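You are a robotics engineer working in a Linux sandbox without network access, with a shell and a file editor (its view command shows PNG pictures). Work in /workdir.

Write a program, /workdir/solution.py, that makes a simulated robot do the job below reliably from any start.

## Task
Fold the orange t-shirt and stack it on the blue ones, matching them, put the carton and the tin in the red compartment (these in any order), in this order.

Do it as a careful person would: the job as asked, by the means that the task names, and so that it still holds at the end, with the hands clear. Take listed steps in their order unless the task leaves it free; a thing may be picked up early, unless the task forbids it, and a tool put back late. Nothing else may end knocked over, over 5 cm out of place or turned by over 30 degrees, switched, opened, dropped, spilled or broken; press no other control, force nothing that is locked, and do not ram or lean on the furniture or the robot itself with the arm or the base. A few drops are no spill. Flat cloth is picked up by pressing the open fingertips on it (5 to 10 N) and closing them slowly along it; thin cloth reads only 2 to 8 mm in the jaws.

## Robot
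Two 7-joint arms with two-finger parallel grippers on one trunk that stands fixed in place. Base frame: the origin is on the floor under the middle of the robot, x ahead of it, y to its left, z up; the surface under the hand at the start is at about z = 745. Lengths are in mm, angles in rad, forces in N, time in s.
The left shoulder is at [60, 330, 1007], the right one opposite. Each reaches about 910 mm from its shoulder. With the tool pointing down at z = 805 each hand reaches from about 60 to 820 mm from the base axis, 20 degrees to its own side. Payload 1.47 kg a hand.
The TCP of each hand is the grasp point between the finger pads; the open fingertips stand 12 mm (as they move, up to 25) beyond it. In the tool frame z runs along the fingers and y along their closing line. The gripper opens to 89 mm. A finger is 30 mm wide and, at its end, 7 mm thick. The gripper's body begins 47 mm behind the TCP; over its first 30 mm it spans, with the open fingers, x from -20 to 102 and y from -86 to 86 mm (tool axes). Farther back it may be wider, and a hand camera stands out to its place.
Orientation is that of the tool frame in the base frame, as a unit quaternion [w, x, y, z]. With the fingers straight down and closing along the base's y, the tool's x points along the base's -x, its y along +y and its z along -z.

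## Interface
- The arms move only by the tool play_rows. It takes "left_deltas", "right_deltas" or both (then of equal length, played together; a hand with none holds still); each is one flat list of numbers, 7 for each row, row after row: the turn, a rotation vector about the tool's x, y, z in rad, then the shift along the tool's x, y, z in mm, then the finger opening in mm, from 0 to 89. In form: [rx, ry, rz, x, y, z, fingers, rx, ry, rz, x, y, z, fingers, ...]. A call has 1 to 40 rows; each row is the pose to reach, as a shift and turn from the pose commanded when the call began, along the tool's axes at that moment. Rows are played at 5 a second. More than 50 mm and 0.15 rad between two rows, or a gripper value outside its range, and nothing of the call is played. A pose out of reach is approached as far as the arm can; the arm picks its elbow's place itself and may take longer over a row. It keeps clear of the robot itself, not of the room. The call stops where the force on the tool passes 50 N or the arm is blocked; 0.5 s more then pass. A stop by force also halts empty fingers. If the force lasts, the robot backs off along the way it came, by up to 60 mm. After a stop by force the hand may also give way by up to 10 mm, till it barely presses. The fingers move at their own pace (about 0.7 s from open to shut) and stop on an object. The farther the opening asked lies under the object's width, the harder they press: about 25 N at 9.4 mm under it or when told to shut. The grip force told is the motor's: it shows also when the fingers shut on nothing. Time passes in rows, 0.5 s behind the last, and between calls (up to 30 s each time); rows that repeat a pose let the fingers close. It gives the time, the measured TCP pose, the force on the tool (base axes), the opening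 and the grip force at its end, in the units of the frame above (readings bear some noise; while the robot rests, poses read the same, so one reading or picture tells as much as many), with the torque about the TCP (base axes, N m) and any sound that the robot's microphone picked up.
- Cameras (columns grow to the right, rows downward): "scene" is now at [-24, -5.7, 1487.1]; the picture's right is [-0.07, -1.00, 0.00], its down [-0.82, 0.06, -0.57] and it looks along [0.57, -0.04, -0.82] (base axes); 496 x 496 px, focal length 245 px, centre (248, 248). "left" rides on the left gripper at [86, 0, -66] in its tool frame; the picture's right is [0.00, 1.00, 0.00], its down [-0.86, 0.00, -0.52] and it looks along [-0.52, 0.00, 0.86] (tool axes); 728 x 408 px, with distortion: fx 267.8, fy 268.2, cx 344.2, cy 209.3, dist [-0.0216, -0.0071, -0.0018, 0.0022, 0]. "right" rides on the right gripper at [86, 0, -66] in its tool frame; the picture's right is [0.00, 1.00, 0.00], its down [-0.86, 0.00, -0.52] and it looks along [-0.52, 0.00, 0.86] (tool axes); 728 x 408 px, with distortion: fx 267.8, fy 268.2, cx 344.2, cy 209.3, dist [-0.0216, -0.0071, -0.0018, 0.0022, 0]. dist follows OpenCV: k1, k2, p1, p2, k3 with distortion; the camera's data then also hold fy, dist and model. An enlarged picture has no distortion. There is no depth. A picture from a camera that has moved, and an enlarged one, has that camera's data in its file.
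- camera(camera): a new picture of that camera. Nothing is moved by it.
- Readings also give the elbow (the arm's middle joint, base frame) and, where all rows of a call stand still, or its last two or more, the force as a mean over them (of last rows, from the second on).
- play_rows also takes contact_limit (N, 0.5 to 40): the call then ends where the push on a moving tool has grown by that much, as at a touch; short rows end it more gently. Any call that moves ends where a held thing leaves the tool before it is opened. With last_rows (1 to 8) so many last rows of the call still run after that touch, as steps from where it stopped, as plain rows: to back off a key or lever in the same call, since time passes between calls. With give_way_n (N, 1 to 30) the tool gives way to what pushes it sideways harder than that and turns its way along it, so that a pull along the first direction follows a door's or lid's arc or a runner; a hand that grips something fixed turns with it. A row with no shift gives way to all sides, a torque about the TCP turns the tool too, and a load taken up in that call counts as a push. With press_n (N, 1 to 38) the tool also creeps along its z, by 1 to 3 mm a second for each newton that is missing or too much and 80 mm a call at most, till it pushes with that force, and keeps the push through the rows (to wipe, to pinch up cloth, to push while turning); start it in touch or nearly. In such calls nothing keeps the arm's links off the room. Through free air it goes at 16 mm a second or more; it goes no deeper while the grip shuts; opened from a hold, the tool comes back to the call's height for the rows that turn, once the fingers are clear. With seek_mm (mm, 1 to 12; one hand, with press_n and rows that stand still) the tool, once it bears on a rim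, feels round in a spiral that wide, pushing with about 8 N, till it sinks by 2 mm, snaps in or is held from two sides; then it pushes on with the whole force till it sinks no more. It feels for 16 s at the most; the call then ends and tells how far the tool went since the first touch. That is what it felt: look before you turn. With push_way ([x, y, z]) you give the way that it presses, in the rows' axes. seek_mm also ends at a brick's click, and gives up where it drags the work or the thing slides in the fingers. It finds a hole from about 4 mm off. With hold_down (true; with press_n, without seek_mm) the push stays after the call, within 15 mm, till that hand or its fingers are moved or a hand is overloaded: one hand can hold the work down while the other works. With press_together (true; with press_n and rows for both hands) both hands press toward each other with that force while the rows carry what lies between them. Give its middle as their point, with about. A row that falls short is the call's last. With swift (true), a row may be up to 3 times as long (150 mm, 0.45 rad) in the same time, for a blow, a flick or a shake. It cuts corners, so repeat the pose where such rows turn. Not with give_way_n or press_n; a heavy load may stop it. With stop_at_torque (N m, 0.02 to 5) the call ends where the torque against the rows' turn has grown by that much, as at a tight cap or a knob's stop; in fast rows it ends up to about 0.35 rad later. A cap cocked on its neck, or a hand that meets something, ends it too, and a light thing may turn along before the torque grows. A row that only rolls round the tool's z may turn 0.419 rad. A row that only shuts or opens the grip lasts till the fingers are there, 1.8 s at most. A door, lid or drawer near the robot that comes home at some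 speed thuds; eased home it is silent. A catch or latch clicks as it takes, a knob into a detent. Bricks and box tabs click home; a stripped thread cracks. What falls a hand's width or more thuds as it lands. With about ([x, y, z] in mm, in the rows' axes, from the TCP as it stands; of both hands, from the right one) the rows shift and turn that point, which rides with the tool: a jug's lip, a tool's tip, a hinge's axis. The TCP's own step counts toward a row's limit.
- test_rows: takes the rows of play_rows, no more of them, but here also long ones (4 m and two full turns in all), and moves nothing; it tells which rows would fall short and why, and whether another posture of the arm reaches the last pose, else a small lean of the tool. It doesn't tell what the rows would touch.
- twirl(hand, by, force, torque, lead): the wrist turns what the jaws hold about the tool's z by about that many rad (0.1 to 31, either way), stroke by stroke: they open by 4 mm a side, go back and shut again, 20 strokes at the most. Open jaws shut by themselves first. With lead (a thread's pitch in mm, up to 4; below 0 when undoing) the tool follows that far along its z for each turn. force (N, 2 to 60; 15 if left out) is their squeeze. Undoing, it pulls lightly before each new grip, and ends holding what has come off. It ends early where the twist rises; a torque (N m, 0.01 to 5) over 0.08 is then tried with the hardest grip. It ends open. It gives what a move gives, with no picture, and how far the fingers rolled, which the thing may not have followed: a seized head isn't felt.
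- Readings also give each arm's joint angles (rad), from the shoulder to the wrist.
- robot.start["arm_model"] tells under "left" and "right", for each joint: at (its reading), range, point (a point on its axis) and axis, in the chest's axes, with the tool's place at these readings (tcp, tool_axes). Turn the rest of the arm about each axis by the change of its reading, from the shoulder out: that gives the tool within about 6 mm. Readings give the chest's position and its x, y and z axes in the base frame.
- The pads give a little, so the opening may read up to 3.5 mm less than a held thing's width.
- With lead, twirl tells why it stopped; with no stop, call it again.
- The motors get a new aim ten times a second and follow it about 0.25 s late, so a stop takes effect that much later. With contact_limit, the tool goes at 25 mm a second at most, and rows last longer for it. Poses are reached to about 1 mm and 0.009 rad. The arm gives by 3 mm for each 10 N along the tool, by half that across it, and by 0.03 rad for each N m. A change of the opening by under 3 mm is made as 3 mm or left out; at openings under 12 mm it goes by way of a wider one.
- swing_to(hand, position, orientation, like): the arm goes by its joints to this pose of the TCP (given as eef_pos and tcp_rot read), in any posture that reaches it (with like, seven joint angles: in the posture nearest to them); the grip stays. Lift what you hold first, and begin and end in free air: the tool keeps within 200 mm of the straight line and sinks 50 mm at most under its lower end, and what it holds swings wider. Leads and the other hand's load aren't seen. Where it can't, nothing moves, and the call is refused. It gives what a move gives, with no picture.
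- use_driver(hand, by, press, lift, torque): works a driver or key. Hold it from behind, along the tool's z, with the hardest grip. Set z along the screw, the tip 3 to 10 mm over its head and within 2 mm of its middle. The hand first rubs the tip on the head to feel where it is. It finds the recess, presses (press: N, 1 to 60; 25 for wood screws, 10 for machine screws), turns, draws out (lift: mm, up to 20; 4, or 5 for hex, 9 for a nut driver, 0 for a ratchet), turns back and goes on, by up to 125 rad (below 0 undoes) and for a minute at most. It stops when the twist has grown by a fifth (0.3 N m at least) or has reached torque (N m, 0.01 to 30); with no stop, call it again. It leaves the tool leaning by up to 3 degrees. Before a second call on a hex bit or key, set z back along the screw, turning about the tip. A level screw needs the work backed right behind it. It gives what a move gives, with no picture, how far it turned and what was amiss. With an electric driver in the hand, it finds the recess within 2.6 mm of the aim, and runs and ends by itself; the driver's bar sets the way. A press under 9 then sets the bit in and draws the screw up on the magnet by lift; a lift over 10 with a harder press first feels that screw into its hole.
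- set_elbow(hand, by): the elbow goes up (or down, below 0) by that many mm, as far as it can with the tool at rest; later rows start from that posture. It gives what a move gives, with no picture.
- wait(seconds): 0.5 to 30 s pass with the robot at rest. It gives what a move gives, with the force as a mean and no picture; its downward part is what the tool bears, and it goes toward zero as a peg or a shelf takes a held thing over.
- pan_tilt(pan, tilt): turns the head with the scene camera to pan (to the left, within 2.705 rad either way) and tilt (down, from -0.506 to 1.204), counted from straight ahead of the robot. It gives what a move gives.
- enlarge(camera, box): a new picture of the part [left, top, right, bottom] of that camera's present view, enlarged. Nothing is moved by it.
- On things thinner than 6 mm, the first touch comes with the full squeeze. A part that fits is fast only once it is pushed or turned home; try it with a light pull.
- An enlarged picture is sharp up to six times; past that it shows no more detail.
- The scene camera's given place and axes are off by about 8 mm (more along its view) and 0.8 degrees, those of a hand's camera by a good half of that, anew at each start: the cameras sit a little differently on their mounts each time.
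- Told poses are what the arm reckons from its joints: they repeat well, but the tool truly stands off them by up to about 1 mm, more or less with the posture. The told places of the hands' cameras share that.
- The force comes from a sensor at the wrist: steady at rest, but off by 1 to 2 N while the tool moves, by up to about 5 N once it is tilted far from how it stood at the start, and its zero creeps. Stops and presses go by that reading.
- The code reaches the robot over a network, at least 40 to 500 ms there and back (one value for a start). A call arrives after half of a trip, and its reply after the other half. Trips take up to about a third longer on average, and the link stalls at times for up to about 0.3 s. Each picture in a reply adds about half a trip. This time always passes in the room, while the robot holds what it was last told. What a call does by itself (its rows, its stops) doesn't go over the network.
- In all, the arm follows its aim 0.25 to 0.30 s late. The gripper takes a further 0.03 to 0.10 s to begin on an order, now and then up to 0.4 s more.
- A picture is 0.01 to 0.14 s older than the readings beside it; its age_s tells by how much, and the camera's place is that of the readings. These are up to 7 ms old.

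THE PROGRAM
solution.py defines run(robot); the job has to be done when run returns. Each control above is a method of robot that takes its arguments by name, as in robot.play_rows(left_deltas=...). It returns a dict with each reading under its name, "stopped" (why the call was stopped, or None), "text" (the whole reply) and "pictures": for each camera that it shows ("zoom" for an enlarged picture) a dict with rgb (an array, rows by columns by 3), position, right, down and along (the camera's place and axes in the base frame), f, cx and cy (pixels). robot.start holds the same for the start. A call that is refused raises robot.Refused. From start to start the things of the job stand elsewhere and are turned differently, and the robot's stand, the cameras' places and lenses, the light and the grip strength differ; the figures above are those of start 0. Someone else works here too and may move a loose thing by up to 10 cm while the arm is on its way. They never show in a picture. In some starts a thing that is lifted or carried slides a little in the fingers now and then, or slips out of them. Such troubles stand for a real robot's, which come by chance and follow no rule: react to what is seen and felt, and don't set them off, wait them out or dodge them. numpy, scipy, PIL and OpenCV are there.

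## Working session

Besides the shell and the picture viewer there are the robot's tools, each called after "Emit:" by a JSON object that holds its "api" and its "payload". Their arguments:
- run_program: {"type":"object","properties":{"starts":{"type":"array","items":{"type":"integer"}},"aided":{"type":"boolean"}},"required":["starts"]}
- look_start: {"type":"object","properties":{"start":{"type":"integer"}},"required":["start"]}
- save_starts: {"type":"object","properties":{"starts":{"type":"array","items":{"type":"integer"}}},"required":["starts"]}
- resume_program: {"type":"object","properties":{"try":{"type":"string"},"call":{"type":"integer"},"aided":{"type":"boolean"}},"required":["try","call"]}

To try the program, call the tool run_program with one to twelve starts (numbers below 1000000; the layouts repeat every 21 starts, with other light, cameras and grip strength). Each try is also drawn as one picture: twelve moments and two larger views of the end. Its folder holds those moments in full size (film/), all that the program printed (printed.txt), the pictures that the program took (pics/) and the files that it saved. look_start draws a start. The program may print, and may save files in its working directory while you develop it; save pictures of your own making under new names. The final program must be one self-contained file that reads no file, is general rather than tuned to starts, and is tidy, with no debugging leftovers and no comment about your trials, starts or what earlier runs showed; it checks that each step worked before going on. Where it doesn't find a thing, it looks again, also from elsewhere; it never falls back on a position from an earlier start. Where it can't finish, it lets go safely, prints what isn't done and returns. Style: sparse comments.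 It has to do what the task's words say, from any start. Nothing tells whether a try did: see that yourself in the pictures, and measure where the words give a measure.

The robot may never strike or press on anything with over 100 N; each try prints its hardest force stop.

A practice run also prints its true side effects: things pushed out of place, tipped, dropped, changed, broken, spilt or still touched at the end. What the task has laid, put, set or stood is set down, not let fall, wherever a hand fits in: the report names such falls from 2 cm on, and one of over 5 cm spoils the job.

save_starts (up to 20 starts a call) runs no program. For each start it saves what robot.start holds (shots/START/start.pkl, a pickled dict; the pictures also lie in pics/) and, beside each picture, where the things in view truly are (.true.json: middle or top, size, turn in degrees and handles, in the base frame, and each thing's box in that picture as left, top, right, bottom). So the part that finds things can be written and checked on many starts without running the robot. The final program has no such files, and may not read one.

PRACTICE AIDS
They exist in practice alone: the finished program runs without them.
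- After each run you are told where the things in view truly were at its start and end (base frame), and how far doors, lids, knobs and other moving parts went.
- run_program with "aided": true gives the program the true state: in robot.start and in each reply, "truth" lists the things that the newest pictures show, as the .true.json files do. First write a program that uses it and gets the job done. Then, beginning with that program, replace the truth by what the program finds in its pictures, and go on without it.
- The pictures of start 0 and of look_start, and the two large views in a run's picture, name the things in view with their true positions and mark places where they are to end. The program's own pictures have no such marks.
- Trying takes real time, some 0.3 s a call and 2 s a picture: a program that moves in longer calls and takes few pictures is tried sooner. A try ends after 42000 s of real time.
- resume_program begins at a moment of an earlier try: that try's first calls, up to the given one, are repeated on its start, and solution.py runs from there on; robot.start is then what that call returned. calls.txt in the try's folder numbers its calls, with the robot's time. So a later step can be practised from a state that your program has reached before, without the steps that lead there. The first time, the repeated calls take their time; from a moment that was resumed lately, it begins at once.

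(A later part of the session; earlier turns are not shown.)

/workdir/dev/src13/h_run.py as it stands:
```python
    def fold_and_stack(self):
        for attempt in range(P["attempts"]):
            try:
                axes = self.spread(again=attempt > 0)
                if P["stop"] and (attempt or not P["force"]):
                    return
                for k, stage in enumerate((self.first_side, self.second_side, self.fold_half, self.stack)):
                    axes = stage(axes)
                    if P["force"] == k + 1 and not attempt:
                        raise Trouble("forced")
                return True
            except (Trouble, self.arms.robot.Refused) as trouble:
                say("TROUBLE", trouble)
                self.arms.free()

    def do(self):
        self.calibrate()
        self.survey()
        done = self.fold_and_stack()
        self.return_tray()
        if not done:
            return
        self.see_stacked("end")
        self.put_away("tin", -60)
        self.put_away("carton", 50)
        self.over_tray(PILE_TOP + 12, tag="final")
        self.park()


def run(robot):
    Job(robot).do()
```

```bash
cd /workdir; cat src/c_shapes.py src/d_arms.py
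```

```text
def finger_offset(cam, tip, rot):
    """Where the shut fingertips show in a picture, against where they should; and how well they match."""
    def silhouette(margin, back):
        box = [tip + rot @ [i * (15 + margin), j * (6 + margin), z]
               for i in (-1, 1) for j in (-1, 1) for z in (-back, margin)]
        hull = cv2.convexHull(project(cam, box).astype(np.float32))
        mask = np.zeros(cam["rgb"].shape[:2], np.uint8)
        return cv2.fillConvexPoly(mask, np.round(hull * 16).astype(np.int32), 255, cv2.LINE_AA, 4) / 255

    zone = silhouette(7, 17)
    inner = silhouette(0, 45) * zone
    if not inner.any():
        return np.zeros(2), 0
    kernel = ((zone - inner) / (zone - inner).sum() - inner / inner.sum()).astype(np.float32)
    x, y, w, h = cv2.boundingRect((zone > 0).astype(np.uint8))
    span = int(45 * cam["f"] / norm(tip - cam["position"]))
    grey = np.pad(np.clip(cam["rgb"].max(2), 45, 95).astype(np.float32) / 50, span, mode="edge")
    score = cv2.matchTemplate(grey[y:y + h + 2 * span, x:x + w + 2 * span], kernel[y:y + h, x:x + w], cv2.TM_CCORR)
    row, col = np.unravel_index(score.argmax(), score.shape)
    return np.array([col - span, row - span], float), score.max()


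class Box:
    """The smallest rectangle round an outline, with v along its long sides."""

    def __init__(self, line):
        centre, (a, b), degrees = cv2.minAreaRect(line.astype(np.float32))
        self.centre, self.long, self.short = np.array(centre), max(a, b), min(a, b)
        self.yaw = wrap(np.radians(degrees) + (PI / 2 if b > a else 0), PI)
        self.fill = area(line) / max(a * b, 1)

    def fits(self, long, short, slack):
        return abs(self.long - long) < slack and abs(self.short - short) < slack


def find_felt(view):
    """A thing that lies on the felt may cut it in two."""
    lines = view.blobs(view.colour("red"), 5, 11)[:4]
    for line in lines + [np.vstack(pair) for pair in combinations(lines, 2)]:
        box = Box(line)
        if 205 < box.long < 275 and 45 < box.short < 110:
            return box


def find_pile(view):
    for line in view.blobs(view.colour("blue"), 9):
        box = Box(line)
        if box.fits(230, 190, 40):
            return box


def find_carton(view):
    for line in view.blobs(view.colour("pink"), 11, 7):
        box = Box(line)
        if box.fits(77, 57, 19) and box.fill > 0.7:
            return box


def find_tin(view):
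    """The lid is a red disc in a gold ring."""
    radius = norm(np.moveaxis(np.mgrid[-25:26, -25:26], 0, -1))

    def within(colour, inner, outer):
        zone = ((radius >= inner) & (radius < outer)).astype(np.float32)
        return cv2.filter2D(view.colour(colour).astype(np.float32), -1, zone / zone.sum())

    score = within("reddish", 0, 18) * within("gold", 19, 24) * (1 - within("reddish", 19, 24))
    if score.max() > 0.45:
        centre = view.corner - np.unravel_index(score.argmax(), score.shape)
        return Box(centre + 25 * heading(np.linspace(0, 2 * PI, 24)).T)


FIND = {"tin": find_tin, "carton": find_carton}
COLLAR = np.array([(76, 15), (65, 8), (53, 0), (42, 7), (28, 11), (14, 14), (0, 14)], float)
COLLAR = np.vstack([COLLAR, COLLAR[-2::-1] * (-1, 1)])
LENGTH, HALF_BODY, FOLD = 430.0, 153.0, 85.0
SHAPE = np.array([(53, 0), (143, 43), (240, 130), (178, 205), (153, 205), (153, 430)], float)
SHAPE = np.vstack([SHAPE, SHAPE[::-1] * (-1, 1)])


def middle_near(line, point, radius):
    return line[norm(line - point) < radius].mean(0)


class Shirt:
    """The shirt's outline as it lies. Its own axes start at the collar and run to the hem."""

    def __init__(self, view, line):
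        self.view, self.line, self.area, self.middle = view, line, area(line), middle(line)
        self.face_up = (view.inside(line) & ~view.colour("orange")).sum() > 1800

    def at(self, index):
        return self.line[np.asarray(index) % len(self.line)]

    def collar(self, axes):
        """The point midway between the collar's tips, and how badly the outline there matches a collar."""
        model = COLLAR @ [-1, 1j]
        model = model - model.mean()
        local, best = axes.local(self.line), []
        starts = np.flatnonzero(local[:, 1] < local[:, 1].min() + 70)
        for span in range(100, 126, 3):
            steps = np.r_[-28, -15, np.linspace(0, span, 9).round(), span + 15, span + 28]
            seen = self.at(starts[:, None] + steps.astype(int)) @ [1, 1j]
            seen -= seen.mean(1, keepdims=True)
            error = (abs(seen) ** 2).sum(1) + (abs(model) ** 2).sum() - 2 * abs(seen @ model.conj())
            best.append((np.sqrt(error.min() / len(model)), starts[error.argmin()], span))
        misfit, first, span = min(best)
        return (self.at(first) + self.at(first + span)) / 2, misfit

    def extreme(self, axes, u, v):
        return self.line[np.argmax(axes.local(self.line) @ (u, v))]

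    def farthest_pair(self):
        line = self.line[::4]
        return line[list(np.unravel_index(norm(line[:, None] - line).argmax(), (len(line),) * 2))]

    def hem(self):
        """Axes at the middle of a straight, square end as wide as the body, pointing out, and half its width; or None."""
        starts, best = np.arange(0, len(self.line), 2), []
        for span in range(264, 336, 4):
            steps = np.r_[-70, np.linspace(0, span, 13).round(), span + 70].astype(int)
            seen = self.at(starts[:, None] + steps) @ [1, 1j]
            chord = seen[:, -2] - seen[:, 1]
            seen = (seen - seen[:, 1:2]) * (chord.conj() / abs(chord))[:, None]
            bend, turns = abs(seen[:, 1:-1].imag).max(1), np.angle([-seen[:, 0].conj(), seen[:, -1] - seen[:, -2]])
            fits = (abs(chord) > 258) & (bend < 14) & (turns.min(0) > 1.15) & (turns.max(0) < 2.4)
            best += [(abs(chord[i]) - bend[i] - 0.6 * span, starts[i], span) for i in np.flatnonzero(fits)]
        if best:
            _, first, span = max(best)
            a, b = self.at([first, first + span])
            return Axes((a + b) / 2, left_of(a - b)), norm(a - b) / 2

    def reach(self, axes, side, v):
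        """How far the cloth extends to one side at a place along its length."""
        local = axes.local(self.line)
        off = abs(local[:, 1] - v)
        return (side * local[off < off.min() + 4, 0]).max()

    def reaches(self, axes, side, first, last):
        return np.array([self.reach(axes, side, v) for v in range(first, last, 15)])

    def end(self, axes, way, u):
        local = axes.local(self.line)
        off = abs(local[:, 0] - u)
        return way * (way * local[off < off.min() + 6, 1]).max()

    def creases(self, outline):
        """How much the shading varies within an outline."""
        light = np.log(cv2.GaussianBlur(self.view.r, (0, 0), 2))
        inside = self.view.inside(outline)
        return (light - cv2.GaussianBlur(light, (0, 0), 8))[inside].std() if inside.any() else 1

    def flat_axes(self, guess):
        """The shirt's axes if it lies spread out, face up."""
        (collar, misfit), hem = self.collar(guess), np.array([self.extreme(guess, u, 1) for u in (0.7, -0.7)])
        axes = Axes(collar, hem.mean(0) - collar)
        u, v = axes.local(hem).T
        waist = np.r_[self.reaches(axes, 1, 240, 380), self.reaches(axes, -1, 240, 380)]
        creases = self.creases(axes.world([(-120, 240), (120, 240), (120, 370), (-120, 370)]))
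        if (self.face_up and misfit < 4.4 and between(abs(u), 128, 170) and between(v, 397, 450) and np.ptp(v) < 24
                and between(waist, 140, 172) and creases < 0.05):
            return axes

    def folded_axes(self, guess, least, most):
        """The shirt's axes if it lies face down, the u side folded in and the other within bounds."""
        top = guess.local(self.line)[:, 1].min()
        rows = top + np.arange(60, 390, 10)
        slope, u = theilslopes([self.reach(guess, 1, v) for v in rows], rows, method="joint")[:2]
        axes = Axes(guess.world((u - FOLD, 0)), guess.v + slope * guess.u)
        axes = Axes(axes.world((0, axes.local(self.line)[:, 1].min())), axes.v)
        collar, misfit = self.collar(axes)
        folded, other = self.reaches(axes, 1, 60, 390), self.reaches(axes, -1, 230, 400)
        hem = np.array([self.end(axes, 1, u) for u in (-60, 0, 60)])
        if (not self.face_up and misfit < 5.2 and abs(axes.local(collar)[0]) < 15 and between(folded, FOLD - 13, FOLD + 10)
                and between(other, least, most) and between(hem, 385, 462)):
            return axes

    def bundle_axes(self, guess):
        """The axes at the middle of the folded shirt, if it is square, about the pile's size and face up."""
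        box = Box(self.line)
        axes = Axes(box.centre, heading(angle(guess.v) + wrap(box.yaw - angle(guess.v), PI / 2)))
        width, length = np.ptp(axes.local(self.line), axis=0)
        if self.face_up and box.fill > 0.78 and 160 < width < 230 and 185 < length < 262:
            return axes


# ---------------------------------------------------------------- arms

def pose(xy, height, yaw, lean=(0, 0), grip=0):
    """The shut fingertips' x, y and height over the table; yaw; the level way that they lean; the opening."""
    return np.array([xy[0], xy[1], height, yaw, lean[0], lean[1], grip], float)


def edit(q, by=(0, 0, 0), **parts):
    q = q.copy()
    for name, index in (("xy", slice(0, 2)), ("height", 2), ("yaw", 3), ("lean", slice(4, 6)), ("grip", 6)):
        if name in parts:
            q[index] = parts[name]
    q[:3] += by
    return q


def frame(q):
    return (Rotation.from_rotvec([q[5], -q[4], 0]) * Rotation.from_rotvec([0, 0, q[3]])).as_matrix() @ DOWN


def tcp(q):
    return q[:3] + (0, 0, TABLE) - TIP * frame(q)[:, 2]


def azimuth(hand, point):
    return angle(np.asarray(point[:2]) - SHOULDER[hand][:2])


def distance(hand, point):
    return norm(np.asarray(point)[..., :2] - SHOULDER[hand][:2])


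def wrist(hand, q):
    z = frame(q)[:, 2]
    d = tcp(q) - 247 * z - SHOULDER[hand]
    return d - 76 * unit(d - z * (d @ z))


def reachable(hand, q, closing=(0, 0)):
    """The pose with the tool leant as far as the arm's length calls for, and little of that along `closing`."""
    q, way = q.copy(), heading(azimuth(hand, q))
    way = unit(way - 0.75 * (way @ closing) * np.asarray(closing))
    for _ in range(60):
        stretch = norm(wrist(hand, q))
        if 168 < stretch < 636:
            break
        q[4:6] += 0.02 * way * np.sign(stretch - 400)
    return q


def posture(hand, q):
    """Joint angles for a pose with the elbow up."""
    upper, fore = 297.7, 351.2
    d = wrist(hand, q)
    way, r = angle(d), min(norm(d), 645)
    elbow = PI + 0.4 - np.arccos((upper ** 2 + fore ** 2 - r ** 2) / (2 * upper * fore))
    lift = np.arctan2(norm(d[:2]), d[2]) - np.arccos((upper ** 2 + r ** 2 - fore ** 2) / (2 * upper * r)) - 0.177
    pitch = PI - lift - elbow - q[4:6] @ heading(way)
    return [float(j) for j in (-SIDE[hand] * way, lift, 0, elbow, 0, pitch, SIDE[hand] * (q[3] - way) - PI)]


def links(hand, q):
    """Points along the hand and the arm, with the elbow up."""
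    d, z = wrist(hand, q), frame(q)[:, 2]
    lift = posture(hand, q)[1] + 0.177
    elbow = SHOULDER[hand] + 297.7 * np.array([*heading(angle(d)) * np.sin(lift), np.cos(lift)])
    joints = [tcp(q) - 50 * z, tcp(q) - 247 * z, SHOULDER[hand] + d, elbow, SHOULDER[hand]]
    return np.vstack([np.linspace(a, b, 9) for a, b in zip(joints, joints[1:])])


def clearance(poses):
    left, right = (links(h, reachable(h, poses[h])) for h in HANDS)
    return norm(left[:, None] - right).min()


def yaw_for(hand, xy, closing, turn=0.0, camera=None):
    """A yaw that shuts the jaws along `closing`, leaves the wrist room to turn, and has the camera toward `camera`."""
    neutral = azimuth(hand, xy) + SIDE[hand] * PI
    options = angle(closing) + PI / 2 + PI * np.arange(-5, 6)

    def cost(yaw):
        twist = max(abs(yaw - neutral), abs(yaw + turn - neutral))
        return twist + 100 * (twist > 2.8) + (0 if camera is None else 5 * heading(yaw) @ unit(camera))

    return min(options, key=cost)


def splay(hand, across):
    """The lean that keeps the wrists apart when the left fingertips are only `across` from the right ones."""
    return -SIDE[hand] * unit(across) * np.clip((200 - norm(across)) / 280, 0, 0.26)


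def apart(points):
    return points["left"] - points["right"] if len(points) > 1 else np.array([0.0, 400.0])


def share_out(first, second):
    """The first point for the left hand and the second for the right, unless the arms have more room the other way."""
    def room(points):
        across = apart(points)
        gap = clearance({h: pose(p, 0, 0, splay(h, across)) for h, p in points.items()})
        far = max(distance(h, p) for h, p in points.items())
        return min(gap, 145) - max(0, far - 820) - 100 * (unit(across)[1] < -0.55)

    return max(({"left": first, "right": second}, {"left": second, "right": first}), key=room)


class Arms:
    def __init__(self, robot):
        self.robot, self.last, self.q = robot, robot.start, {}
        for h in HANDS:
            roll = self.last[h + "_joint angles"][6]
            self.q[h] = pose((0, 0), 0, azimuth(h, self.last[h + "_eef_pos"]) + SIDE[h] * (PI + roll), grip=self.width(h))
            self.sync(h)

    def width(self, hand):
        return self.last[hand + "_grip_width"]

    def measured(self, hand):
        w, x, y, z = self.last[hand + "_tcp_rot"]
        rot = Rotation.from_quat([x, y, z, w]).as_matrix()
        return np.array(self.last[hand + "_eef_pos"]) + TIP * rot[:, 2], rot

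    def sync(self, hand):
        tip, rot = self.measured(hand)
        lean = unit(rot[:2, 2]) * np.arccos(np.clip(-rot[2, 2], -1, 1))
        upright = Rotation.from_rotvec([-lean[1], lean[0], 0]).as_matrix() @ rot @ DOWN
        old = self.q[hand]
        self.q[hand] = pose(tip, tip[2] - TABLE, old[3] + wrap(angle(upright[:, 0]) - old[3]), lean, old[6])

    def call(self, name, **args):
        reply = getattr(self.robot, name)(**args)
        if "left_eef_pos" in reply:
            self.last = reply
        return reply

    def play(self, rows, **options):
        """Plays poses, a row each. Returns why the arms stopped early, or None."""
        count = max(len(v) for v in rows.values())
        for first in range(0, count, 40):
            args = {}
            for h, poses in rows.items():
                p0, r0, flat = tcp(self.q[h]), frame(self.q[h]), []
                for i in range(first, min(count, first + 40)):
                    q = self.q[h] = poses[min(i, len(poses) - 1)]
                    flat += [*Rotation.from_matrix(r0.T @ frame(q)).as_rotvec(), *r0.T @ (tcp(q) - p0), q[6]]
                args[h + "_deltas"] = [float(x) for x in flat]
            reply = self.call("play_rows", **args, **options)
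            for h in rows:
                short = any(key.startswith(h + " hand out of reach") for key in reply)
                off = norm(np.array(reply[h + "_eef_pos"]) - tcp(self.q[h])) > 9
                if reply["stopped"] or short or off or "press_n" in options:
                    self.sync(h)
            if reply["stopped"]:
                return reply["stopped"]
            if first + 40 < count and any(norm(self.q[h][:3] - rows[h][first + 39][:3]) > 3 for h in rows):
                return "out of reach"

    def go(self, goals, step=42, hold=0, **options):
        """Moves through a list of poses for each hand, `step` mm a row at most (one value, or one for each leg)."""
        goals = {h: [reachable(h, q) for q in (g if isinstance(g, list) else [g])] for h, g in goals.items()}
        legs = max(len(g) for g in goals.values())
        now, rows = {h: self.q[h] for h in goals}, {h: [] for h in goals}
        for leg, size in enumerate(np.broadcast_to(step, legs)):
            aim = {h: g[min(leg, len(g) - 1)] for h, g in goals.items()}
            change = {h: aim[h] - now[h] for h in goals}
            n = max(1, *(int(np.ceil(max(norm(c[:3]) / size, (abs(c[3]) + norm(c[4:6])) / 0.14))) for c in change.values()))
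            for h in goals:
                rows[h] += [edit(now[h] + change[h] * i / n, grip=aim[h][6]) for i in range(1, n + 1)]
            now = aim
        return self.play({h: r + r[-1:] * hold for h, r in rows.items()}, **options)

    def carry(self, paths, **options):
        """Moves cloth along paths. If one hand loses it, the other goes on, so that it is laid down and does not fall."""
        stop = self.go(paths, **options)
        if stop and "left the tool" in stop:
            hand = next(iter(paths))
            nearest = np.argmin([norm(q[:3] - self.q[hand][:3]) for q in paths[hand]])
            stop = self.go({h: path[nearest:] for h, path in paths.items()}, **options)
        if stop and "left the tool" not in stop:
            raise Trouble("a hand was stopped")

    def swing(self, hand, q):
        """Goes through free air to a pose, with the elbow up."""
        q = reachable(hand, edit(q, grip=self.q[hand][6]))
        if np.allclose(q, self.q[hand], atol=0.02):
            return
        x, y, z, w = Rotation.from_matrix(frame(q)).as_quat()
        try:
            reply = self.call("swing_to", hand=hand, position=tcp(q).tolist(),
                              orientation=[float(v) for v in (w, x, y, z)], like=posture(hand, q))
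        except self.robot.Refused:
            self.go({hand: q})
            return
        self.q[hand] = q
        if reply["stopped"] or norm(np.array(reply[hand + "_eef_pos"]) - tcp(q)) > 8:
            self.sync(hand)

    def pinch(self, spots, gap, thick=5, least=1.5, centred=False, floor=0):
        """Pinches up at least `least` mm of cloth with each hand, gathering more where it got too little.

        A spot is the pose of the inner finger, which stays put (of the middle, if centred), and the way to the outer one.
        """
        def open_over(hand, wider):
            q, out = spots[hand]
            shift = out * (gap / 2 * (not centred) - 0.8 * wider)
            q = reachable(hand, edit(q, by=(*shift, 0), height=floor + thick + 2, grip=gap + wider), out)
            return edit(q, by=(0, 0, 18 * norm(q[4:6])))

        low = {h: open_over(h, 0) for h in spots}
        if len(low) > 1 and clearance(low) < 120:
            raise Trouble("the hands would meet")
        for h in low:
            self.swing(h, edit(low[h], height=floor + 125))
        for wider in (7, 14, 21, None):
            if self.go({h: [edit(q, by=(0, 0, 22)), q] for h, q in low.items()}, step=(46, 14)):
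                break
            rows = {}
            for h in low:
                q = self.q[h]
                shift = -spots[h][1] * q[6] / 2 * (not centred)
                shut = [edit(q, by=(*shift * t, 0), grip=q[6] * (1 - t)) for t in (0.25, 0.5, 0.75, 1, 1)]
                rows[h] = [q] * max(3, thick // 3) + shut
            self.play(rows, press_n=7)
            missed = [h for h in low if not least <= self.width(h) < 20]
            if not missed:
                return
            if wider:
                opened = {h: edit(self.q[h], grip=low[h][6]) for h in missed}
                self.go({h: [q, q, edit(q, by=(0, 0, 28))] for h, q in opened.items()}, step=16)
                low = {h: open_over(h, wider) for h in missed}
        raise Trouble("the cloth could not be pinched up")

    def let_go(self, wipes, gap):
        """Opens each hand, strokes the cloth's edge out along its wipe, and draws back."""
        goals = {}
        for h, wipe in wipes.items():
            opened = edit(self.q[h], grip=gap)
            q, back = edit(opened, by=(*wipe, 0)), -frame(opened)[:, 2]
            clear = edit(q, by=60 * back)
            goals[h] = [opened, opened, q, edit(q, by=16 * back), clear, edit(clear, height=max(170, clear[2]))]
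        self.go(goals, step=(46, 46, 16, 16, 30, 46))

    def free(self):
        """Lowers what the hands hold, lets go and lifts them."""
        for h in HANDS:
            self.sync(h)
        holding = [h for h in HANDS if 0.6 < self.width(h) and self.q[h][6] < self.width(h) and self.q[h][2] > 15]
        if holding:
            self.go({h: edit(self.q[h], height=min(self.q[h][2], 110)) for h in holding})
            self.go({h: edit(self.q[h], height=10) for h in holding}, step=8, contact_limit=4)
        for h in HANDS:
            self.let_go({h: (0, 0)}, min(89, max(30, self.width(h) + 16)))
```

```bash
cd /workdir; cat src/e_job.py src/f_fold.py
```

```text
# ---------------------------------------------------------------- the job

PILE_TOP, FELT = 47.0, 5.0
PILE, TRAY = np.array([94.5, 114.5]), np.array([130.0, 180.0])  # half sizes
GRIP = {"carton": (70, 8, -3), "tin": (50, 12, 0)}  # width, squeeze, height
PLACE = {"carton": 52, "tin": -60}


class Job:
    def __init__(self, robot):
        self.arms = Arms(robot)
        self.failures = (Trouble, ValueError, robot.Refused)
        self.scene = self.tidy(robot.start["pictures"]["scene"])
        self.fix = np.zeros(6)
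        self.white = self.tray = self.home = self.shirt = None
        self.things, self.near, self.right = {}, 250, -440

    # ---- looking

    @staticmethod
    def tidy(picture):
        return {k: np.asarray(v) if isinstance(v, (list, tuple)) else v for k, v in picture.items()}

    def enlarge(self, name, cam, centre, half, z):
        corners = [[centre[0] + i * half[0], centre[1] + j * half[1], z] for i in (-1, 1) for j in (-1, 1)]
        uv = project(cam, corners)
        rows, cols = cam["rgb"].shape[:2]
        box = np.clip([*uv.min(0), *uv.max(0)], 0, (cols - 1, rows - 1) * 2)
        return self.tidy(self.arms.call("enlarge", camera=name, box=[int(v) for v in box])["pictures"]["zoom"])

    def park(self, hands=HANDS):
        for h in hands:
            y = 560 if h == "left" else max(-560, self.right - 60)
            self.arms.swing(h, pose((540, y), 240, SIDE[h] * PI))

    def look(self, centre, half, z=TABLE + 3):
        self.park()
        cam = corrected(self.enlarge("scene", self.scene, centre, half, z), self.fix)
        return View(cam, centre, half, z, self.white)

    def look_down(self, hand, xy, half, z, height):
        """A view from a hand's camera, held over a place."""
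        self.park([h for h in HANDS if h != hand])
        yaw = SIDE[hand] * PI
        q = pose(xy, height, yaw, -0.3 * heading(yaw))
        q[:2] -= (frame(q) @ (86, 0, -66 - TIP))[:2]
        self.arms.swing(hand, q)
        self.arms.go({hand: edit(self.arms.q[hand], grip=89)}, hold=3)
        return self.glance(hand, xy, half, z)

    def glance(self, hand, xy, half, z):
        tip, rot = self.arms.measured(hand)
        cam = {"position": tip + rot @ (86, 0, -66 - TIP), "right": rot @ (0, 1, 0), "down": rot @ (-0.857, 0, -0.515),
               "along": rot @ (-0.515, 0, 0.857), "f": 268, "cx": 344, "cy": 209, "rgb": np.empty((408, 728, 0))}
        return View(self.enlarge(hand, cam, xy, half, z), xy, half, z)

    def calibrate(self):
        """Corrects the scene camera's place by where the shut fingertips show."""
        seen = []
        self.park()
        for x, y, height in ((400, -40, 85), (620, -90, 150), (440, -200, 85), (560, -260, 150)):
            if len(seen) >= 6:
                break
            for h in HANDS if y < self.arms.q["left"][1] - 150 else HANDS[::-1]:
                self.arms.swing(h, pose((x, y + 140 * SIDE[h]), height + 60, SIDE[h] * PI, (-0.35 if x < 500 else -0.15, 0)))
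            self.arms.go({h: edit(self.arms.q[h], height=height, grip=0) for h in HANDS}, hold=4)
            cam = self.enlarge("scene", self.scene, (x, y), (100, 210), TABLE + height)
            for h in HANDS:
                tip, rot = self.arms.measured(h)
                offset, score = finger_offset(cam, tip, rot)
                if score > 0.6:
                    seen.append((cam, tip, project(cam, tip) + offset))
            self.arms.go({h: edit(self.arms.q[h], height=210) for h in HANDS})

        def misfit(fix):
            errors = [(project(corrected(cam, fix), tip) - uv) * norm(tip - cam["position"]) / cam["f"] for cam, tip, uv in seen]
            return np.concatenate([*errors, fix[:3] / 7, fix[3:] / 0.011])

        self.fix = least_squares(misfit, np.zeros(6), loss="soft_l1", f_scale=2, x_scale=[7] * 3 + [0.011] * 3).x

    def survey(self):
        self.white = self.look((560, -120), (150, 150)).white
        self.find_tray(self.look((500, -450), (300, 320), TABLE + 7))
        self.near, self.right = self.tray.origin - (190, 0)

    def find_tray(self, view):
        felt = find_felt(view)
        for y in (-520, -300):
            felt = felt or find_felt(self.look_down("right", (560, y), (230, 260), TABLE + 7, 370))
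        if felt is None:
            raise Trouble("the red compartment is not in sight")
        way = heading(wrap(felt.yaw + PI / 2, PI))
        self.tray = Axes(felt.centre - 134 * way, way)

    def over_tray(self, z):
        return self.look_down("right", self.tray.world((0, -20)), (240, 210), TABLE + z, 370)

    def on_tray(self, points, margin):
        return (abs(self.tray.local(points)) < TRAY + margin).all(-1)

    def see_things(self):
        view = self.look((self.near + 270, self.right + 560), (280, 400), TABLE + 23)
        if self.shirt is not None:
            view.blank(self.shirt.line)
        seen = {name: box.centre for name, find in FIND.items() if (box := find(view))}
        self.things.update(seen)
        return seen

    def see_shirt(self, centre=None, half=(300, 330), z=3):
        whole = ((self.near + 330, self.right + 330), (400, 690))
        for centre, half in ([] if centre is None else [(centre, half)]) + [whole]:
            view = self.look(centre, half, TABLE + z)
            lines = view.blobs(view.colour("orange"))
            if lines and area(lines[0]) > 9000 and (abs(lines[0] - centre) < np.array(half) - 4).all():
                self.shirt = Shirt(view, lines[0])
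                return self.shirt
        for hand, y in (("left", 330), ("right", -50), ("right", -430)):
            view = self.look_down(hand, (560, y), (300, 400), TABLE + z, 420)
            lines = view.blobs(view.colour("orange"))
            if lines and area(lines[0]) > 9000:
                self.shirt = Shirt(view, lines[0])
                return self.shirt
        raise Trouble("the orange t-shirt is not in sight")

    # ---- handling cloth

    def choose_site(self, outline, spots, turns, pairs=()):
        """Axes at which an outline is clear of other things and each hand reaches its spots (hand, u, v, spare)."""
        self.see_things()
        grid = np.stack(np.meshgrid(self.near + np.arange(0, 330, 8), np.arange(-480, 200, 8)), -1).reshape(-1, 1, 2)
        outline = np.asarray(outline, float)
        outline = np.vstack([np.linspace(a, b, 5) for a, b in zip(outline, np.roll(outline, 1, 0))])
        best = []
        for turn in turns:
            axes = Axes((0, 0), heading(turn))
            cloth = grid + axes.world(outline)
            gap = (abs(self.tray.local(cloth)) - TRAY).max(-1).min(-1) - 25
            for thing in self.things.values():
                gap = np.minimum(gap, norm(cloth - thing).min(-1) - 75)
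            gap = np.minimum(gap, (cloth[..., 0].min(-1) - self.near) / 3)
            far = np.zeros(len(grid))
            for h, u, v, spare in spots:
                points = grid[:, 0] + axes.world((u, v))
                far = np.maximum(far, distance(h, points) - spare)
                gap = np.minimum(gap, np.minimum(points[:, 0] - max(self.near + 15, 290), distance(h, points) - 265))
            cost = np.maximum(far, 700) + 0.1 * far - 1.5 * np.minimum(gap, 0) + 20 * abs(turn - np.mean(turns))
            for i in np.argsort(cost)[:200:20]:
                axes = Axes(grid[i, 0], heading(turn))
                room = [clearance({h: pose(axes.world(p), 0, 0) for h, p in zip(HANDS, pair)}) for pair in pairs]
                best.append((cost[i] + max(0, 175 - min(room, default=175)), turn, *grid[i, 0]))
        _, turn, x, y = min(best)
        return Axes((x, y), heading(turn))

    def take(self, points, out, gap, site=None, **how):
        """Pinches the cloth at a point for each hand, with room for the wrists to turn it to a site."""
        across = apart(points)
        turn = 0 if site is None else wrap(angle(site.u) - angle(across))
        if not how.get("floor") and self.on_tray(list(points.values()), 12).any():
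            raise Trouble("the t-shirt lies on the tray")
        self.arms.pinch({h: (pose(p, 0, yaw_for(h, p, out, turn, camera=SIDE[h] * across), splay(h, across)), out)
                         for h, p in points.items()}, gap, **how)

    def hang_and_lay(self, site, length, gap, give, ease, drag=20, lean=0.2, floor=0, end=11, wipe=0, step=38):
        """Hangs the cloth taut between the hands and lays it down, trailing from the site's origin along its v."""
        arms, start = self.arms, dict(self.arms.q)
        across = apart(start)[:2]
        turn, spacing = wrap(angle(site.u) - angle(across)), norm(across)

        def path(*stops):
            poses = {h: [] for h in HANDS}
            for centre, height, share, trail in stops:
                way = heading(angle(across) + turn * share)
                for h in HANDS:
                    poses[h].append(pose(centre + SIDE[h] * spacing / 2 * way, height, start[h][3] + turn * share,
                                         site.v * trail + splay(h, way * norm(across))))
            return poses

        here, top, height = start["right"][:2] + across / 2, site.world((0, length + drag)), floor + length + 15
        over = here + (0.3 if spacing < 200 else 0.7) * (self.shirt.middle - here)
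        base = start["left"][2]
        arms.carry(path((here + 0.3 * (over - here), base + 100, 0, 0), (over, max(height - 30, base + length), 0, 0),
                        *((over + (top - over) * t, height, t, 0) for t in (0.33, 0.67, 1))), step=step + 4, hold=2)
        spacing = min(spacing + 2 * give, max(spacing, 515))
        arms.go(path((top, height, 1, 0)), step=4, contact_limit=2.5)
        spacing = norm(apart(arms.q)[:2]) - ease
        curve = ((0.88, 0.88, 0), (0.62, 0.66, 0), (0.3, 0.36, 0.3), (0.08, 0.12, 0.8), (0, 0, 1))
        arms.carry(path(*((site.world((0, back * (length + drag))), floor + end + up * (length - end), 1, lean * t)
                          for back, up, t in curve)), step=step)
        arms.let_go({h: -wipe * site.v for h in HANDS}, gap)

    def turn_over(self, points, goals, out, gap, end, lean, wipe=0, **how):
        """Pinches an edge and folds it over in an arc."""
        arms, paths = self.arms, {}
        self.take(points, out, gap, **how)
        for h, goal in goals.items():
            q, tilt = arms.q[h], splay(h, apart(points))
            way = goal + out * (out @ (points[h] - q[:2])) - q[:2]
            paths[h] = [pose(q[:2] + way * (1 - np.cos(PI * t)) / 2, 6 + (end - 6) * t + 0.36 * norm(way) * np.sin(PI * t),
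                             q[3], tilt + out * lean * t) for t in np.linspace(0, 1, 9)[1:]]
        arms.carry(paths, step=36)
        arms.let_go({h: -wipe * out * (h == "right") for h in goals}, min(gap, 30))

    # ---- spreading the shirt

    def drag_out(self):
        """Draws the heap by its outermost corner to the free middle of the table."""
        arms, shirt = self.arms, self.shirt
        tip = shirt.line[np.argmax(shirt.line @ heading(-1.25))]
        out = unit(tip - shirt.middle)
        arms.pinch({"left": (pose(tip - 45 * out, 0, yaw_for("left", tip, out)), out)}, 36, thick=10)
        end = np.array([max(490, self.near + 175), max(min(-180, tip[1] - 270), self.tray.origin[1] + 190)])
        q = edit(arms.q["left"], lean=(0, 0))
        arms.carry({"left": [edit(q, height=80), edit(q, xy=end + 0.3 * (tip - end), height=80), edit(q, xy=end, height=15)]})
        arms.let_go({"left": (0, 0)}, 36)
        self.see_shirt(end + (90, 130), (220, 300))

    def shake_out(self):
        """Lifts the shirt by one corner, so that its folds fall open, and lays it down again."""
        arms, shirt = self.arms, self.shirt
        site = self.choose_site(rectangle(160, 215) + (-50, 215), [(h, 0, v, 0) for h in HANDS for v in (0, 420)],
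                                np.arange(-0.2, 0.4, 0.1))
        tips = shirt.line + 26 * (shirt.middle - shirt.line) / norm(shirt.middle - shirt.line)[:, None]
        on_pile = (abs(self.tray.local(tips) + (0, 46)) < PILE - 15).all(1)
        point = tips[np.argmax(norm(tips - shirt.middle) + 999 * (on_pile | ~self.on_tray(tips, 35)))]
        hand, out = min(HANDS, key=lambda h: distance(h, point)), unit(point - shirt.middle)
        floor, turn = PILE_TOP * self.on_tray(point, 0), wrap(angle(site.v) - angle(out), PI)
        arms.pinch({hand: (pose(point, 0, yaw_for(hand, point, out, turn)), out)}, 34, thick=20, centred=True, floor=floor)
        q = edit(arms.q[hand], lean=(0, 0))
        lift = [edit(q, xy=(point + shirt.middle) / 2, height=floor + 200), edit(q, xy=shirt.middle, height=floor + 480)]
        lay = [pose(site.world((0, v)), height, q[3] + turn)
               for v, height in ((420, floor + 480), (400, 420), (290, 290), (110, 120), (0, 12))]
        arms.carry({hand: lift + lay})
        arms.let_go({hand: (0, 0)}, 34)
        self.return_tray()
        self.see_shirt(site.world((0, 215)))

    def hang_by_tips(self, tips):
        """Hangs the shirt by two points of its outline. Returns where it is laid, and on which side the first point is."""
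        if norm(tips[0] - tips[1]) < 200:
            tips = self.shirt.farthest_pair()
        grips = [p + 20 * unit(middle_near(self.shirt.line, p, 45) - p) for p in tips]
        points = share_out(*sorted(grips, key=lambda p: -p @ heading(1.75)))
        spots = [(h, SIDE[h] * u, v, spare) for h in HANDS for u, v, spare in ((131, 292, -10), (220, 0, 0), (220, 330, 110))]
        site = self.choose_site([(235, 0), (160, 90), (153, 310), (-153, 310), (-160, 90), (-235, 0)], spots,
                                np.arange(-0.1, 0.55, 0.05))
        self.take(points, left_of(unit(apart(points))), 36, site, thick=8, centred=True)
        self.hang_and_lay(site, 400, 36, give=90, ease=12, drag=-10, lean=0.3)
        self.see_shirt(site.world((0, 200)), (295, 330))
        return site, 1 if points["left"] is grips[0] else -1

    def hang_by_hem(self, axes, half):
        """Hangs the shirt by the hem's corners and lays it down with the collar far, face up if the arms allow."""
        shirt, gap = self.shirt, 33
        corners = [axes.world((u, shirt.end(axes, 1, u) - gap / 2)) for u in (half - 20, 20 - half)]
        points = share_out(*(corners[::-1] if shirt.face_up else corners))
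        spots = [(h, 131 * SIDE[h], v, spare) for h in HANDS for v, spare in ((0, 0), (430, 120))]
        site = self.choose_site([(u, LENGTH - v) for u, v in SHAPE], spots + [("left", 90, 18, 0), ("right", 90, 390, 0)],
                                np.arange(-0.25, 0.3, 0.05), [((90, 18), (90, 390))])
        self.take(points, axes.v, gap, site, least=2.7, centred=True)
        self.hang_and_lay(site.moved(0, 15), 420, gap, give=13, ease=6, wipe=28)
        self.see_shirt(site.world((0, 215)))
        return site

    def spread(self, shake):
        """Hangs the shirt by its corners till the hem shows, then by the hem. Returns its axes once it lies flat, face up."""
        self.see_shirt()
        if shake or self.home or self.on_tray(self.shirt.line, -10).any():
            self.shake_out()
        elif self.shirt.middle[1] > 60:
            self.drag_out()
        tips = self.shirt.farthest_pair()
        for _ in range(7):
            site, side = self.hang_by_tips(tips)
            shirt, hem = self.shirt, self.shirt.hem()
            tips = shirt.extreme(site, 0.35 * side, 1), shirt.extreme(site, side, -0.7)
            if hem:
                site = self.hang_by_hem(*hem)
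                shirt = self.shirt
                if axes := shirt.flat_axes(site.reversed()):
                    return axes
                tips = shirt.extreme(site, 1, 0.3), shirt.extreme(site, *((-1, 0.3) if shirt.face_up else (1, -0.7)))
        raise Trouble("the t-shirt does not lie flat")

    # ---- folding

    def first_side(self, axes):
        """Lifts the face-up shirt by the fold line of one side and lays it face down, that side on top."""
        shirt, gap = self.shirt, 40
        low = HALF_BODY - shirt.reach(axes, -1, 370) - FOLD + 3
        points = {"right": axes.world((-FOLD, shirt.end(axes, -1, -FOLD) + 22)),
                  "left": axes.world((low, shirt.end(axes, 1, low) - 22))}
        site = self.choose_site([(min(u, FOLD), v) for u, v in SHAPE],
                                [("left", -135, 412, 0), ("right", -230, 150, 0), ("right", -62, 412, 0), ("left", 62, 40, 0),
                                 ("right", FOLD, 40, 0), ("left", -250, 412, 110), ("right", -250, 40, 110)],
                                np.arange(1.0, 1.6, 0.05))
        line = Axes(site.world((FOLD - 8, 225)), -site.u)
        self.take(points, left_of(unit(apart(points))), gap, line, least=2.7, centred=True)
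        self.hang_and_lay(line, 340, gap, give=12, ease=6)
        axes = self.see_shirt(site.world((-70, 215)), (260, 320)).folded_axes(site, 125, 175)
        return need(axes, "the first side is not folded neatly")

    def second_side(self, axes):
        """Folds the other side in by the hem's corner and the cuff. What stays out is taken again."""
        for _ in range(3):
            shirt, gap, points, goals = self.shirt, 24, {}, {}
            local = axes.local(shirt.line)
            sleeve = local[(local[:, 1] > 40) & (local[:, 1] < 240)]
            cuff = sleeve[sleeve[:, 0] < sleeve[:, 0].min() + 20, 1].mean()
            for h, v, margin in (("left", shirt.end(axes, 1, -120) - 19, 1), ("right", cuff, -4)):
                u = shirt.reach(axes, -1, v) - margin - gap
                if u > FOLD + 8:
                    points[h], goals[h] = axes.world((-u, v)), axes.world((u - 2 * FOLD + 8, v))
            if not points:
                break
            self.turn_over(points, goals, -axes.u, gap, end=14, lean=0.4, wipe=28, least=1.4)
            if folded := self.see_shirt(axes.world((0, 215)), (220, 320)).folded_axes(axes, FOLD - 24, FOLD + 22):
                return folded
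        raise Trouble("the second side is not folded neatly")

    def fold_half(self, axes):
        """Folds the collar end over to the hem. Returns axes from the fold to the collar."""
        shirt, gap, points, goals = self.shirt, 44, {}, {}
        collar, hem = axes.local(shirt.collar(axes)[0])[0], np.median([shirt.end(axes, 1, u) for u in (-60, 0, 60)])
        centre = (shirt.reach(axes, 1, 380) - shirt.reach(axes, -1, 380)) / 2
        for h in HANDS:
            u = 63 * SIDE[h]
            v = shirt.end(axes, -1, collar + u) + 16 + gap
            points[h], goals[h] = axes.world((collar + u, v)), axes.world((centre + u, hem - v + 48))
        self.turn_over(points, goals, -axes.v, gap, end=22, lean=0.3, thick=11, least=1.9)
        return self.see_bundle(axes.moved(0, 300))

    def see_bundle(self, axes):
        return need(self.see_shirt(axes.origin, (200, 240), z=14).bundle_axes(axes), "the t-shirt is not folded square")

    # ---- stacking

    def slide_tray(self, goal):
        """Pushes the tray's side with the tips of the open fingers till its middle is at the goal's origin."""
        arms, shift = self.arms, goal.origin - self.tray.origin
        inward = self.tray.u * np.sign(shift @ self.tray.u)
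        aside = np.clip(shift @ self.tray.v / (shift @ inward), -0.4, 0.4)
        shift = (shift @ inward) * (inward + aside * self.tray.v)
        touch = self.tray.world((0, -25 - TRAY[0] * aside)) - (TRAY[0] + 15) * inward
        q = pose(touch, -5, yaw_for("right", touch, self.tray.v, camera=-inward), grip=84)
        end = edit(q, by=(*shift, 0), yaw=q[3] + wrap(angle(goal.v) - angle(self.tray.v)))
        q = edit(q, by=(*-22 * inward, 0))
        arms.swing("right", edit(q, height=170))
        arms.go({"right": edit(q, height=85)})
        if not arms.go({"right": q}, step=8, contact_limit=5):
            arms.go({"right": [edit(q, xy=touch), end]}, step=(8, 16))
            self.tray = Axes(self.tray.origin + arms.q["right"][:2] - touch, goal.v)
        q = edit(arms.q["right"], by=(*-12 * inward, 0))
        arms.go({"right": [q, edit(q, height=170)]})
        self.find_tray(self.over_tray(7))

    def return_tray(self):
        for _ in range(4):
            if self.home is None or abs(self.home.local(self.tray.origin)[0]) < 12:
                self.home = None
                return
            self.slide_tray(self.home)

    def fetch_pile(self):
        """Only the right hand reaches the pile where it stands, so the tray comes nearer for both hands to lay the shirt."""
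        self.find_tray(self.over_tray(7))
        self.home = self.home or self.tray
        for _ in range(3):
            tray = self.tray
            across = min(-200, self.shirt.line[:, 1].min() - 50 - TRAY @ np.abs([tray.u[1], tray.v[1]])) - tray.origin[1]
            if across < 30:
                break
            ahead = np.clip((520 - tray.origin[0]) / across, -0.3 + tray.u[0], 0.3 + tray.u[0])
            self.slide_tray(Axes(tray.origin + across * np.array([ahead, 1]), tray.v))
        for _ in range(2):
            if box := find_pile(self.over_tray(PILE_TOP - 3)):
                return Axes(box.centre, heading(box.yaw))
            self.find_tray(self.look(self.tray.origin, (300, 320), TABLE + 7))
        raise Trouble("the blue pile is not in sight")

    def lay_on(self, pile, axes, floor, aside):
        shirt, gap = self.shirt, 40
        row = shirt.end(axes, -1, 0) + 50
        centre = (shirt.reach(axes, 1, row) - shirt.reach(axes, -1, row)) / 2
        across = {h: centre + 66 * SIDE[h] for h in HANDS}
        points = {h: axes.world((u, shirt.end(axes, -1, u) + gap - 6)) for h, u in across.items()}
        site = pile.moved(aside, gap - 133)
        self.take(points, -axes.v, gap, site, thick=22, least=2.7, floor=floor)
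        self.hang_and_lay(site, 200, gap, give=4, ease=2, drag=40, lean=0.3, floor=PILE_TOP, end=16, step=26)

    def see_stacked(self):
        view = self.over_tray(PILE_TOP + 15)
        self.shirt = Shirt(view, need(view.blobs(view.colour("orange")), "the t-shirt is not on the pile")[0])
        return self.shirt

    def stack(self, axes):
        """Lays the folded shirt on the pile. Returns by how much its edges or its size differ from the pile's."""
        pile, aside = self.fetch_pile(), 0
        axes = self.see_bundle(axes)
        for floor in (0, PILE_TOP, PILE_TOP):
            self.lay_on(pile, axes, floor, aside)
            axes = need(self.see_stacked().bundle_axes(pile), "the t-shirt came unfolded")
            local = pile.local(self.shirt.line)
            edges = abs(np.r_[local.min(0) + PILE, local.max(0) - PILE]).max()
            size = abs(np.ptp(local, axis=0) - 2 * PILE).max()
            if edges < 22 or size >= 25:
                break
            near = local[local[:, 1] < local[:, 1].min() + 60, 0]
            aside = np.clip(near.min() + near.max() - local[:, 0].min() - local[:, 0].max(), -20, 20) / 2
        return max(edges, size)
```

```bash
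cd /workdir; cat src/g_things.py src/h_run.py; cat dev/v18.py; cat dev/hooks2.py
```

```text
    def fold_and_stack(self):
        for attempt in range(6):
            try:
                axes = self.spread(shake=attempt > 1)
                for fold in (self.first_side, self.second_side, self.fold_half):
                    axes = fold(axes)
                misfit = self.stack(axes)
                if misfit < 25:
                    return
                print("The t-shirt differs from the pile by %d mm." % misfit)
                if attempt > 2:
                    return
            except self.failures as trouble:
                print("Starting over with the t-shirt:", trouble)
                self.arms.free()
        raise Trouble("the t-shirt could not be folded")

    # ---- the carton and the tin

    def spot(self, hand, name, xy, height):
        return FIND[name](self.look_down(hand, xy, (150, 190), TABLE + 26, height).blank(self.shirt.line))

    def from_above(self, hand, name, xy):
        looks = (self.spot(hand, name, xy + aside, 170) for aside in ((0, 0), (0, -60), (0, 60), (60, 0)))
        return next(filter(None, looks), None)

    def locate(self, name):
        """Where a thing is: on the table as the head sees it, else in the tray, else wherever a hand's camera finds it."""
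        seen = self.see_things()
        if name in seen:
            return seen[name]
        places = [("right", self.tray.world(p)) for p in ((0, 134), (60, 134), (260, 60))]
        for hand, xy in places + [("left", (x, y)) for y in (0, 300) for x in (380, 600)]:
            if box := self.spot(hand, name, xy, 260):
                return box.centre
        raise Trouble("the %s is not in sight" % name)

    def home_in(self, hand, name, xy):
        """The pose of the open jaws over a thing, once two looks agree on its place; or None."""
        box = self.from_above(hand, name, xy)
        for _ in range(4):
            if box is None or self.on_tray(box.centre, 62):
                return None
            closing, beside = heading(box.yaw), self.things.get("carton", box.centre + 999) - box.centre
            if name == "tin":
                closing = left_of(unit(beside)) if norm(beside) < 130 else self.tray.u
            turn = wrap(angle(self.tray.u) - angle(closing), PI)
            q = pose(box.centre, 45, yaw_for(hand, box.centre, closing, turn, camera=(1, 0)), grip=89)
            self.arms.go({hand: q}, hold=1)
            box = FIND[name](self.glance(hand, q[:2], (70, 70), TABLE + 25)) or self.from_above(hand, name, q[:2])
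            if box:
                # The side that faces the camera widens the outline.
                box.centre += heading(q[3]) * max(0, box.short - 51) / 2
                if norm(box.centre - q[:2]) < 8:
                    return edit(q, xy=box.centre)

    def set_down(self, hand, rest):
        """Lowers the held thing till it touches. If that is well above the height `rest`, it is tried a little aside."""
        arms, above = self.arms, self.arms.q[hand]
        for aside in (0, 9, -9, 0):
            q = edit(above, by=(*aside * self.tray.v, 0))
            arms.go({hand: [edit(arms.q[hand], height=q[2]), q]})
            arms.go({hand: edit(q, height=rest - 7)}, step=4, contact_limit=4)
            if arms.q[hand][2] < rest + 6:
                return

    def bring(self, hand, size, path, rest):
        """Shuts the jaws to the path's opening and, if they hold a thing of this size, carries it along and sets it down."""
        arms = self.arms
        arms.go({hand: edit(arms.q[hand], grip=path[0][6])}, hold=5)
        if size - 6 < arms.width(hand) < size + 2:
            arms.go({hand: path}, step=30)
            if arms.width(hand) > size - 6:
                self.set_down(hand, rest)

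    def release(self, hand, size):
        q = edit(self.arms.q[hand], grip=min(89, max(size, self.arms.width(hand)) + 16))
        self.arms.go({hand: [q, q, q, edit(q, by=(0, 0, 35)), edit(q, height=170)]}, step=(40, 40, 40, 20, 46))

    def shift(self, hand, name, xy, places, floor):
        """Takes a thing and carries it low by way of some places, rising for the tray or the other thing."""
        arms, (size, squeeze, low) = self.arms, GRIP[name]
        q = self.home_in(hand, name, xy)
        if q is None:
            return
        arms.go({hand: edit(q, height=40)})
        if not arms.go({hand: edit(q, height=low)}, step=8, contact_limit=5):
            way, yaw = np.linspace(q[:2], places[0], 30), q[3] + wrap(angle(self.tray.v) - q[3], PI)
            blocked = any(norm(way - p).min() < 95 for other, p in self.things.items() if other != name)
            q = edit(q, height=low + (33 if blocked else 7), grip=size - squeeze)
            path = [edit(q, xy=p, height=low + 33 if i else q[2], yaw=yaw) for i, p in enumerate(places)]
            self.bring(hand, size, [q] + path, low + floor)
        self.release(hand, size)
        self.things.pop(name, None)

    def take_off_rim(self, name, box):
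        """Brings a thing that lies on or by the tray's rim out onto the table. The jaws shut along the rim, not across it."""
        arms, closing, size = self.arms, self.tray.v, 50
        if name == "carton":
            closing = heading(angle(closing) + wrap(box.yaw - angle(closing), PI / 2))
            size = 70 if abs(closing @ heading(box.yaw)) > 0.5 else 50
        q = pose(box.centre, 55, yaw_for("right", box.centre, closing, camera=self.tray.u), grip=size + 19)
        arms.swing("right", edit(q, height=150))
        arms.go({"right": q})
        if arms.go({"right": edit(q, height=0)}, step=3, contact_limit=3):
            arms.go({"right": edit(arms.q["right"], by=(0, 0, 5))})
        low = arms.q["right"][2]
        q = edit(q, height=low + 31, grip=size - GRIP[name][1])
        self.bring("right", size, [q, edit(q, xy=self.tray.world((235, 133)))], low - FELT)
        self.release("right", size)

    def put_away(self, name):
        for _ in range(10):
            xy = self.locate(name)
            if not self.on_tray(xy, 140) and (distance("right", xy) > 600 or xy[1] > 110):
                halfway = np.array([max(470, self.near + 130), max(-120, self.tray.origin[1] + 270)])
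                self.shift("left", name, xy, [halfway], 0)
                continue
            self.find_tray(self.over_tray(7))
            need(self.tray.origin[1] > self.right - 130, "the tray has come too near the wall")
            felt = self.tray.moved(0, 133)
            if not self.on_tray(xy, 78):
                self.shift("right", name, xy, felt.world([(215, -20), (200, 0), (PLACE[name], 0)]), FELT)
            elif box := self.from_above("right", name, xy):
                if (abs(felt.local(box.centre) - (PLACE[name], 0)) < (28, 18)).all():
                    return
                self.take_off_rim(name, box)
        raise Trouble("the %s does not get into the red compartment" % name)


def run(robot):
    job = Job(robot)
    undone = ["folding and stacking the t-shirt", "putting the tin away", "putting the carton away"]
    try:
        job.calibrate()
        job.survey()
        job.fold_and_stack()
        undone.pop(0)
        job.return_tray()
        job.see_stacked()
        for name in ("tin", "carton"):
            job.put_away(name)
            undone.pop(0)
        undone.append("putting the tin back after the carton came in")
        job.put_away("tin")
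        job.park()
    except job.failures as trouble:
        print("Stopped: %s. Not done: %s." % (trouble, ", ".join(undone)))
        for step in (job.arms.free, job.return_tray, job.park):
            with suppress(*job.failures):
                step()
    if job.home:
        print("The tray is not back in its place.")
def variant(robot):
    n=number(robot); k=[8,9,10,11,12,13,14,15,16,17,18,19].index(n) if n>7 else 0
    dv,hm=(20,35,50)[k%3],(16,8)[k//3%2]; say('variant',n,dv,hm)
    to=Job.turn_over
    def w(s,points,goals,out,gap,**a):
        if gap==24 and 'right' in goals: goals['right']=goals['right']+dv*left_of(out)
        if gap==44:
            for h in points: points[h]=points[h]+(16-hm)*out; goals[h]=goals[h]-(16-hm)*out
        return to(s,points,goals,out,gap,**a)
    Job.turn_over=w
    st=Job.stack
    def stack(s,axes): say('misfit',round(st(s,axes))); raise KeyError('end')
    Job.stack=stack
    sp=Job.spread; c=[0]
    def spread(s,shake):
        c[0]+=1
        if c[0]>1: raise KeyError('end')
        return sp(s,shake)
    Job.spread=spread

# ---- development hooks
import pickle, time, traceback, sys
LOG=[]; T0=time.time(); VIEWS=[]; P={}; JOB=[]
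def stack_names():
    f=sys._getframe(2); st=[]
    while f and f.f_code.co_name not in('run','_run'):
        if f.f_code.co_name not in('play','go','w','<lambda>','<genexpr>','fold_and_stack'): st.append(f.f_code.co_name)
        f=f.f_back
    return st[::-1]
_call=Arms.call
TAG=['']
def call(s,name,**a):
    TAG[0]=next(t for k,t in TAGS if k in '/'.join(stack_names()))
    try: r=_call(s,name,**a)
    except s.robot.Refused as e: say('REFUSED',name,e); raise
    st=stack_names(); LOG.append(('',r if name=='enlarge' else {k:v for k,v in r.items() if k!='pictures'}))
    l=s.last; I=lambda v:np.round(v).astype(int).tolist()
    say(len(LOG),name[:5],'/'.join(st),'t',l['t'],'real %.0f'%(time.time()-T0),*[(h[0],I(np.array(l[h+'_eef_pos'])),l[h+'_wrist_force'],l[h+'_grip_width']) for h in HANDS],[k[:5]+str(v) for k,v in r.items() if 'reach' in k] or '',r.get('stopped') or '',r.get('sound') or '')
    return r
Arms.call=call
TAGS=[('see_things','small'),('see_bundle','half'),('stack/see_stacked','top'),('see_stacked','end'),('home_in','thing'),('locate','seek'),('put_away/from_above','in'),('slide_tray','slid'),('fetch_pile','pile'),('drag_out','dragged'),('shake_out','shaken'),('hang_by_tips','laid'),('hang_by_hem','flat'),('spread','heap'),('first_side','side1'),('second_side','side2'),('','tray')]
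_view=View.__init__
def view_init(s,*a,**k):
    _view(s,*a,**k); st='/'.join(stack_names()); VIEWS.append((next(t for k,t in TAGS if k in st),s.corner,s.white,s.rgb))
View.__init__=view_init
def watch(cls,name,label,keys):
    fn=getattr(cls,name)
    def w(*a,**k):
        seen={}
        def prof(f,ev,arg):
            if ev=='return' and f.f_code is fn.__code__: seen.update(f.f_locals)
        old=sys.getprofile(); sys.setprofile(prof)
        try: r=fn(*a,**k)
        finally: sys.setprofile(old)
        out=[]
        for e in keys.split(';'):
            try: out.append(np.round(eval(e,{**globals(),**seen}),3 if 'crea' in e or 'fill' in e else 1 if 'misfit' in e else 0).tolist())
            except Exception as x: out.append('?')
        say(label,'ok' if r else 'NO',*[str(o).replace('.0,',',').replace('.0]',']').replace(' ','') for o in out]); return r
    setattr(cls,name,w)
watch(Shirt,'flat_axes','flat','int(self.face_up);misfit;u;v;[waist.min(),waist.max()];creases')
watch(Shirt,'folded_axes','side','int(self.face_up);misfit;axes.local(collar);[folded.min(),folded.max()];[other.min(),other.max()];hem;self.reaches(axes,-1,50,230)[::2]')
watch(Shirt,'bundle_axes','bundle','int(self.face_up);[width,length];box.fill;guess.local(self.line).min(0);guess.local(self.line).max(0)')
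watch(Shirt,'hem','hem','int(self.face_up);norm(a-b)')
_init=Job.__init__
def init(s,r): _init(s,r); JOB.append(s)
Job.__init__=init
def print(*a): say('PRINT',*a); __import__('builtins').print(*a)
import builtins
def say(*a):
    with open("notes.txt","a") as f: builtins.print(*a,file=f)
_run=run
def variant(robot): pass
def run(robot):
    try: variant(robot); _run(robot)
    except Exception: say(traceback.format_exc()); builtins.print('crash')
    finally:
        j=JOB[0]; pickle.dump(LOG,open('log.pkl','wb')); pickle.dump((VIEWS,j.fix),open('views.pkl','wb'))
        say('fix',j.fix.round(3).tolist(),'tray',j.tray and (j.tray.origin,j.tray.v))
```

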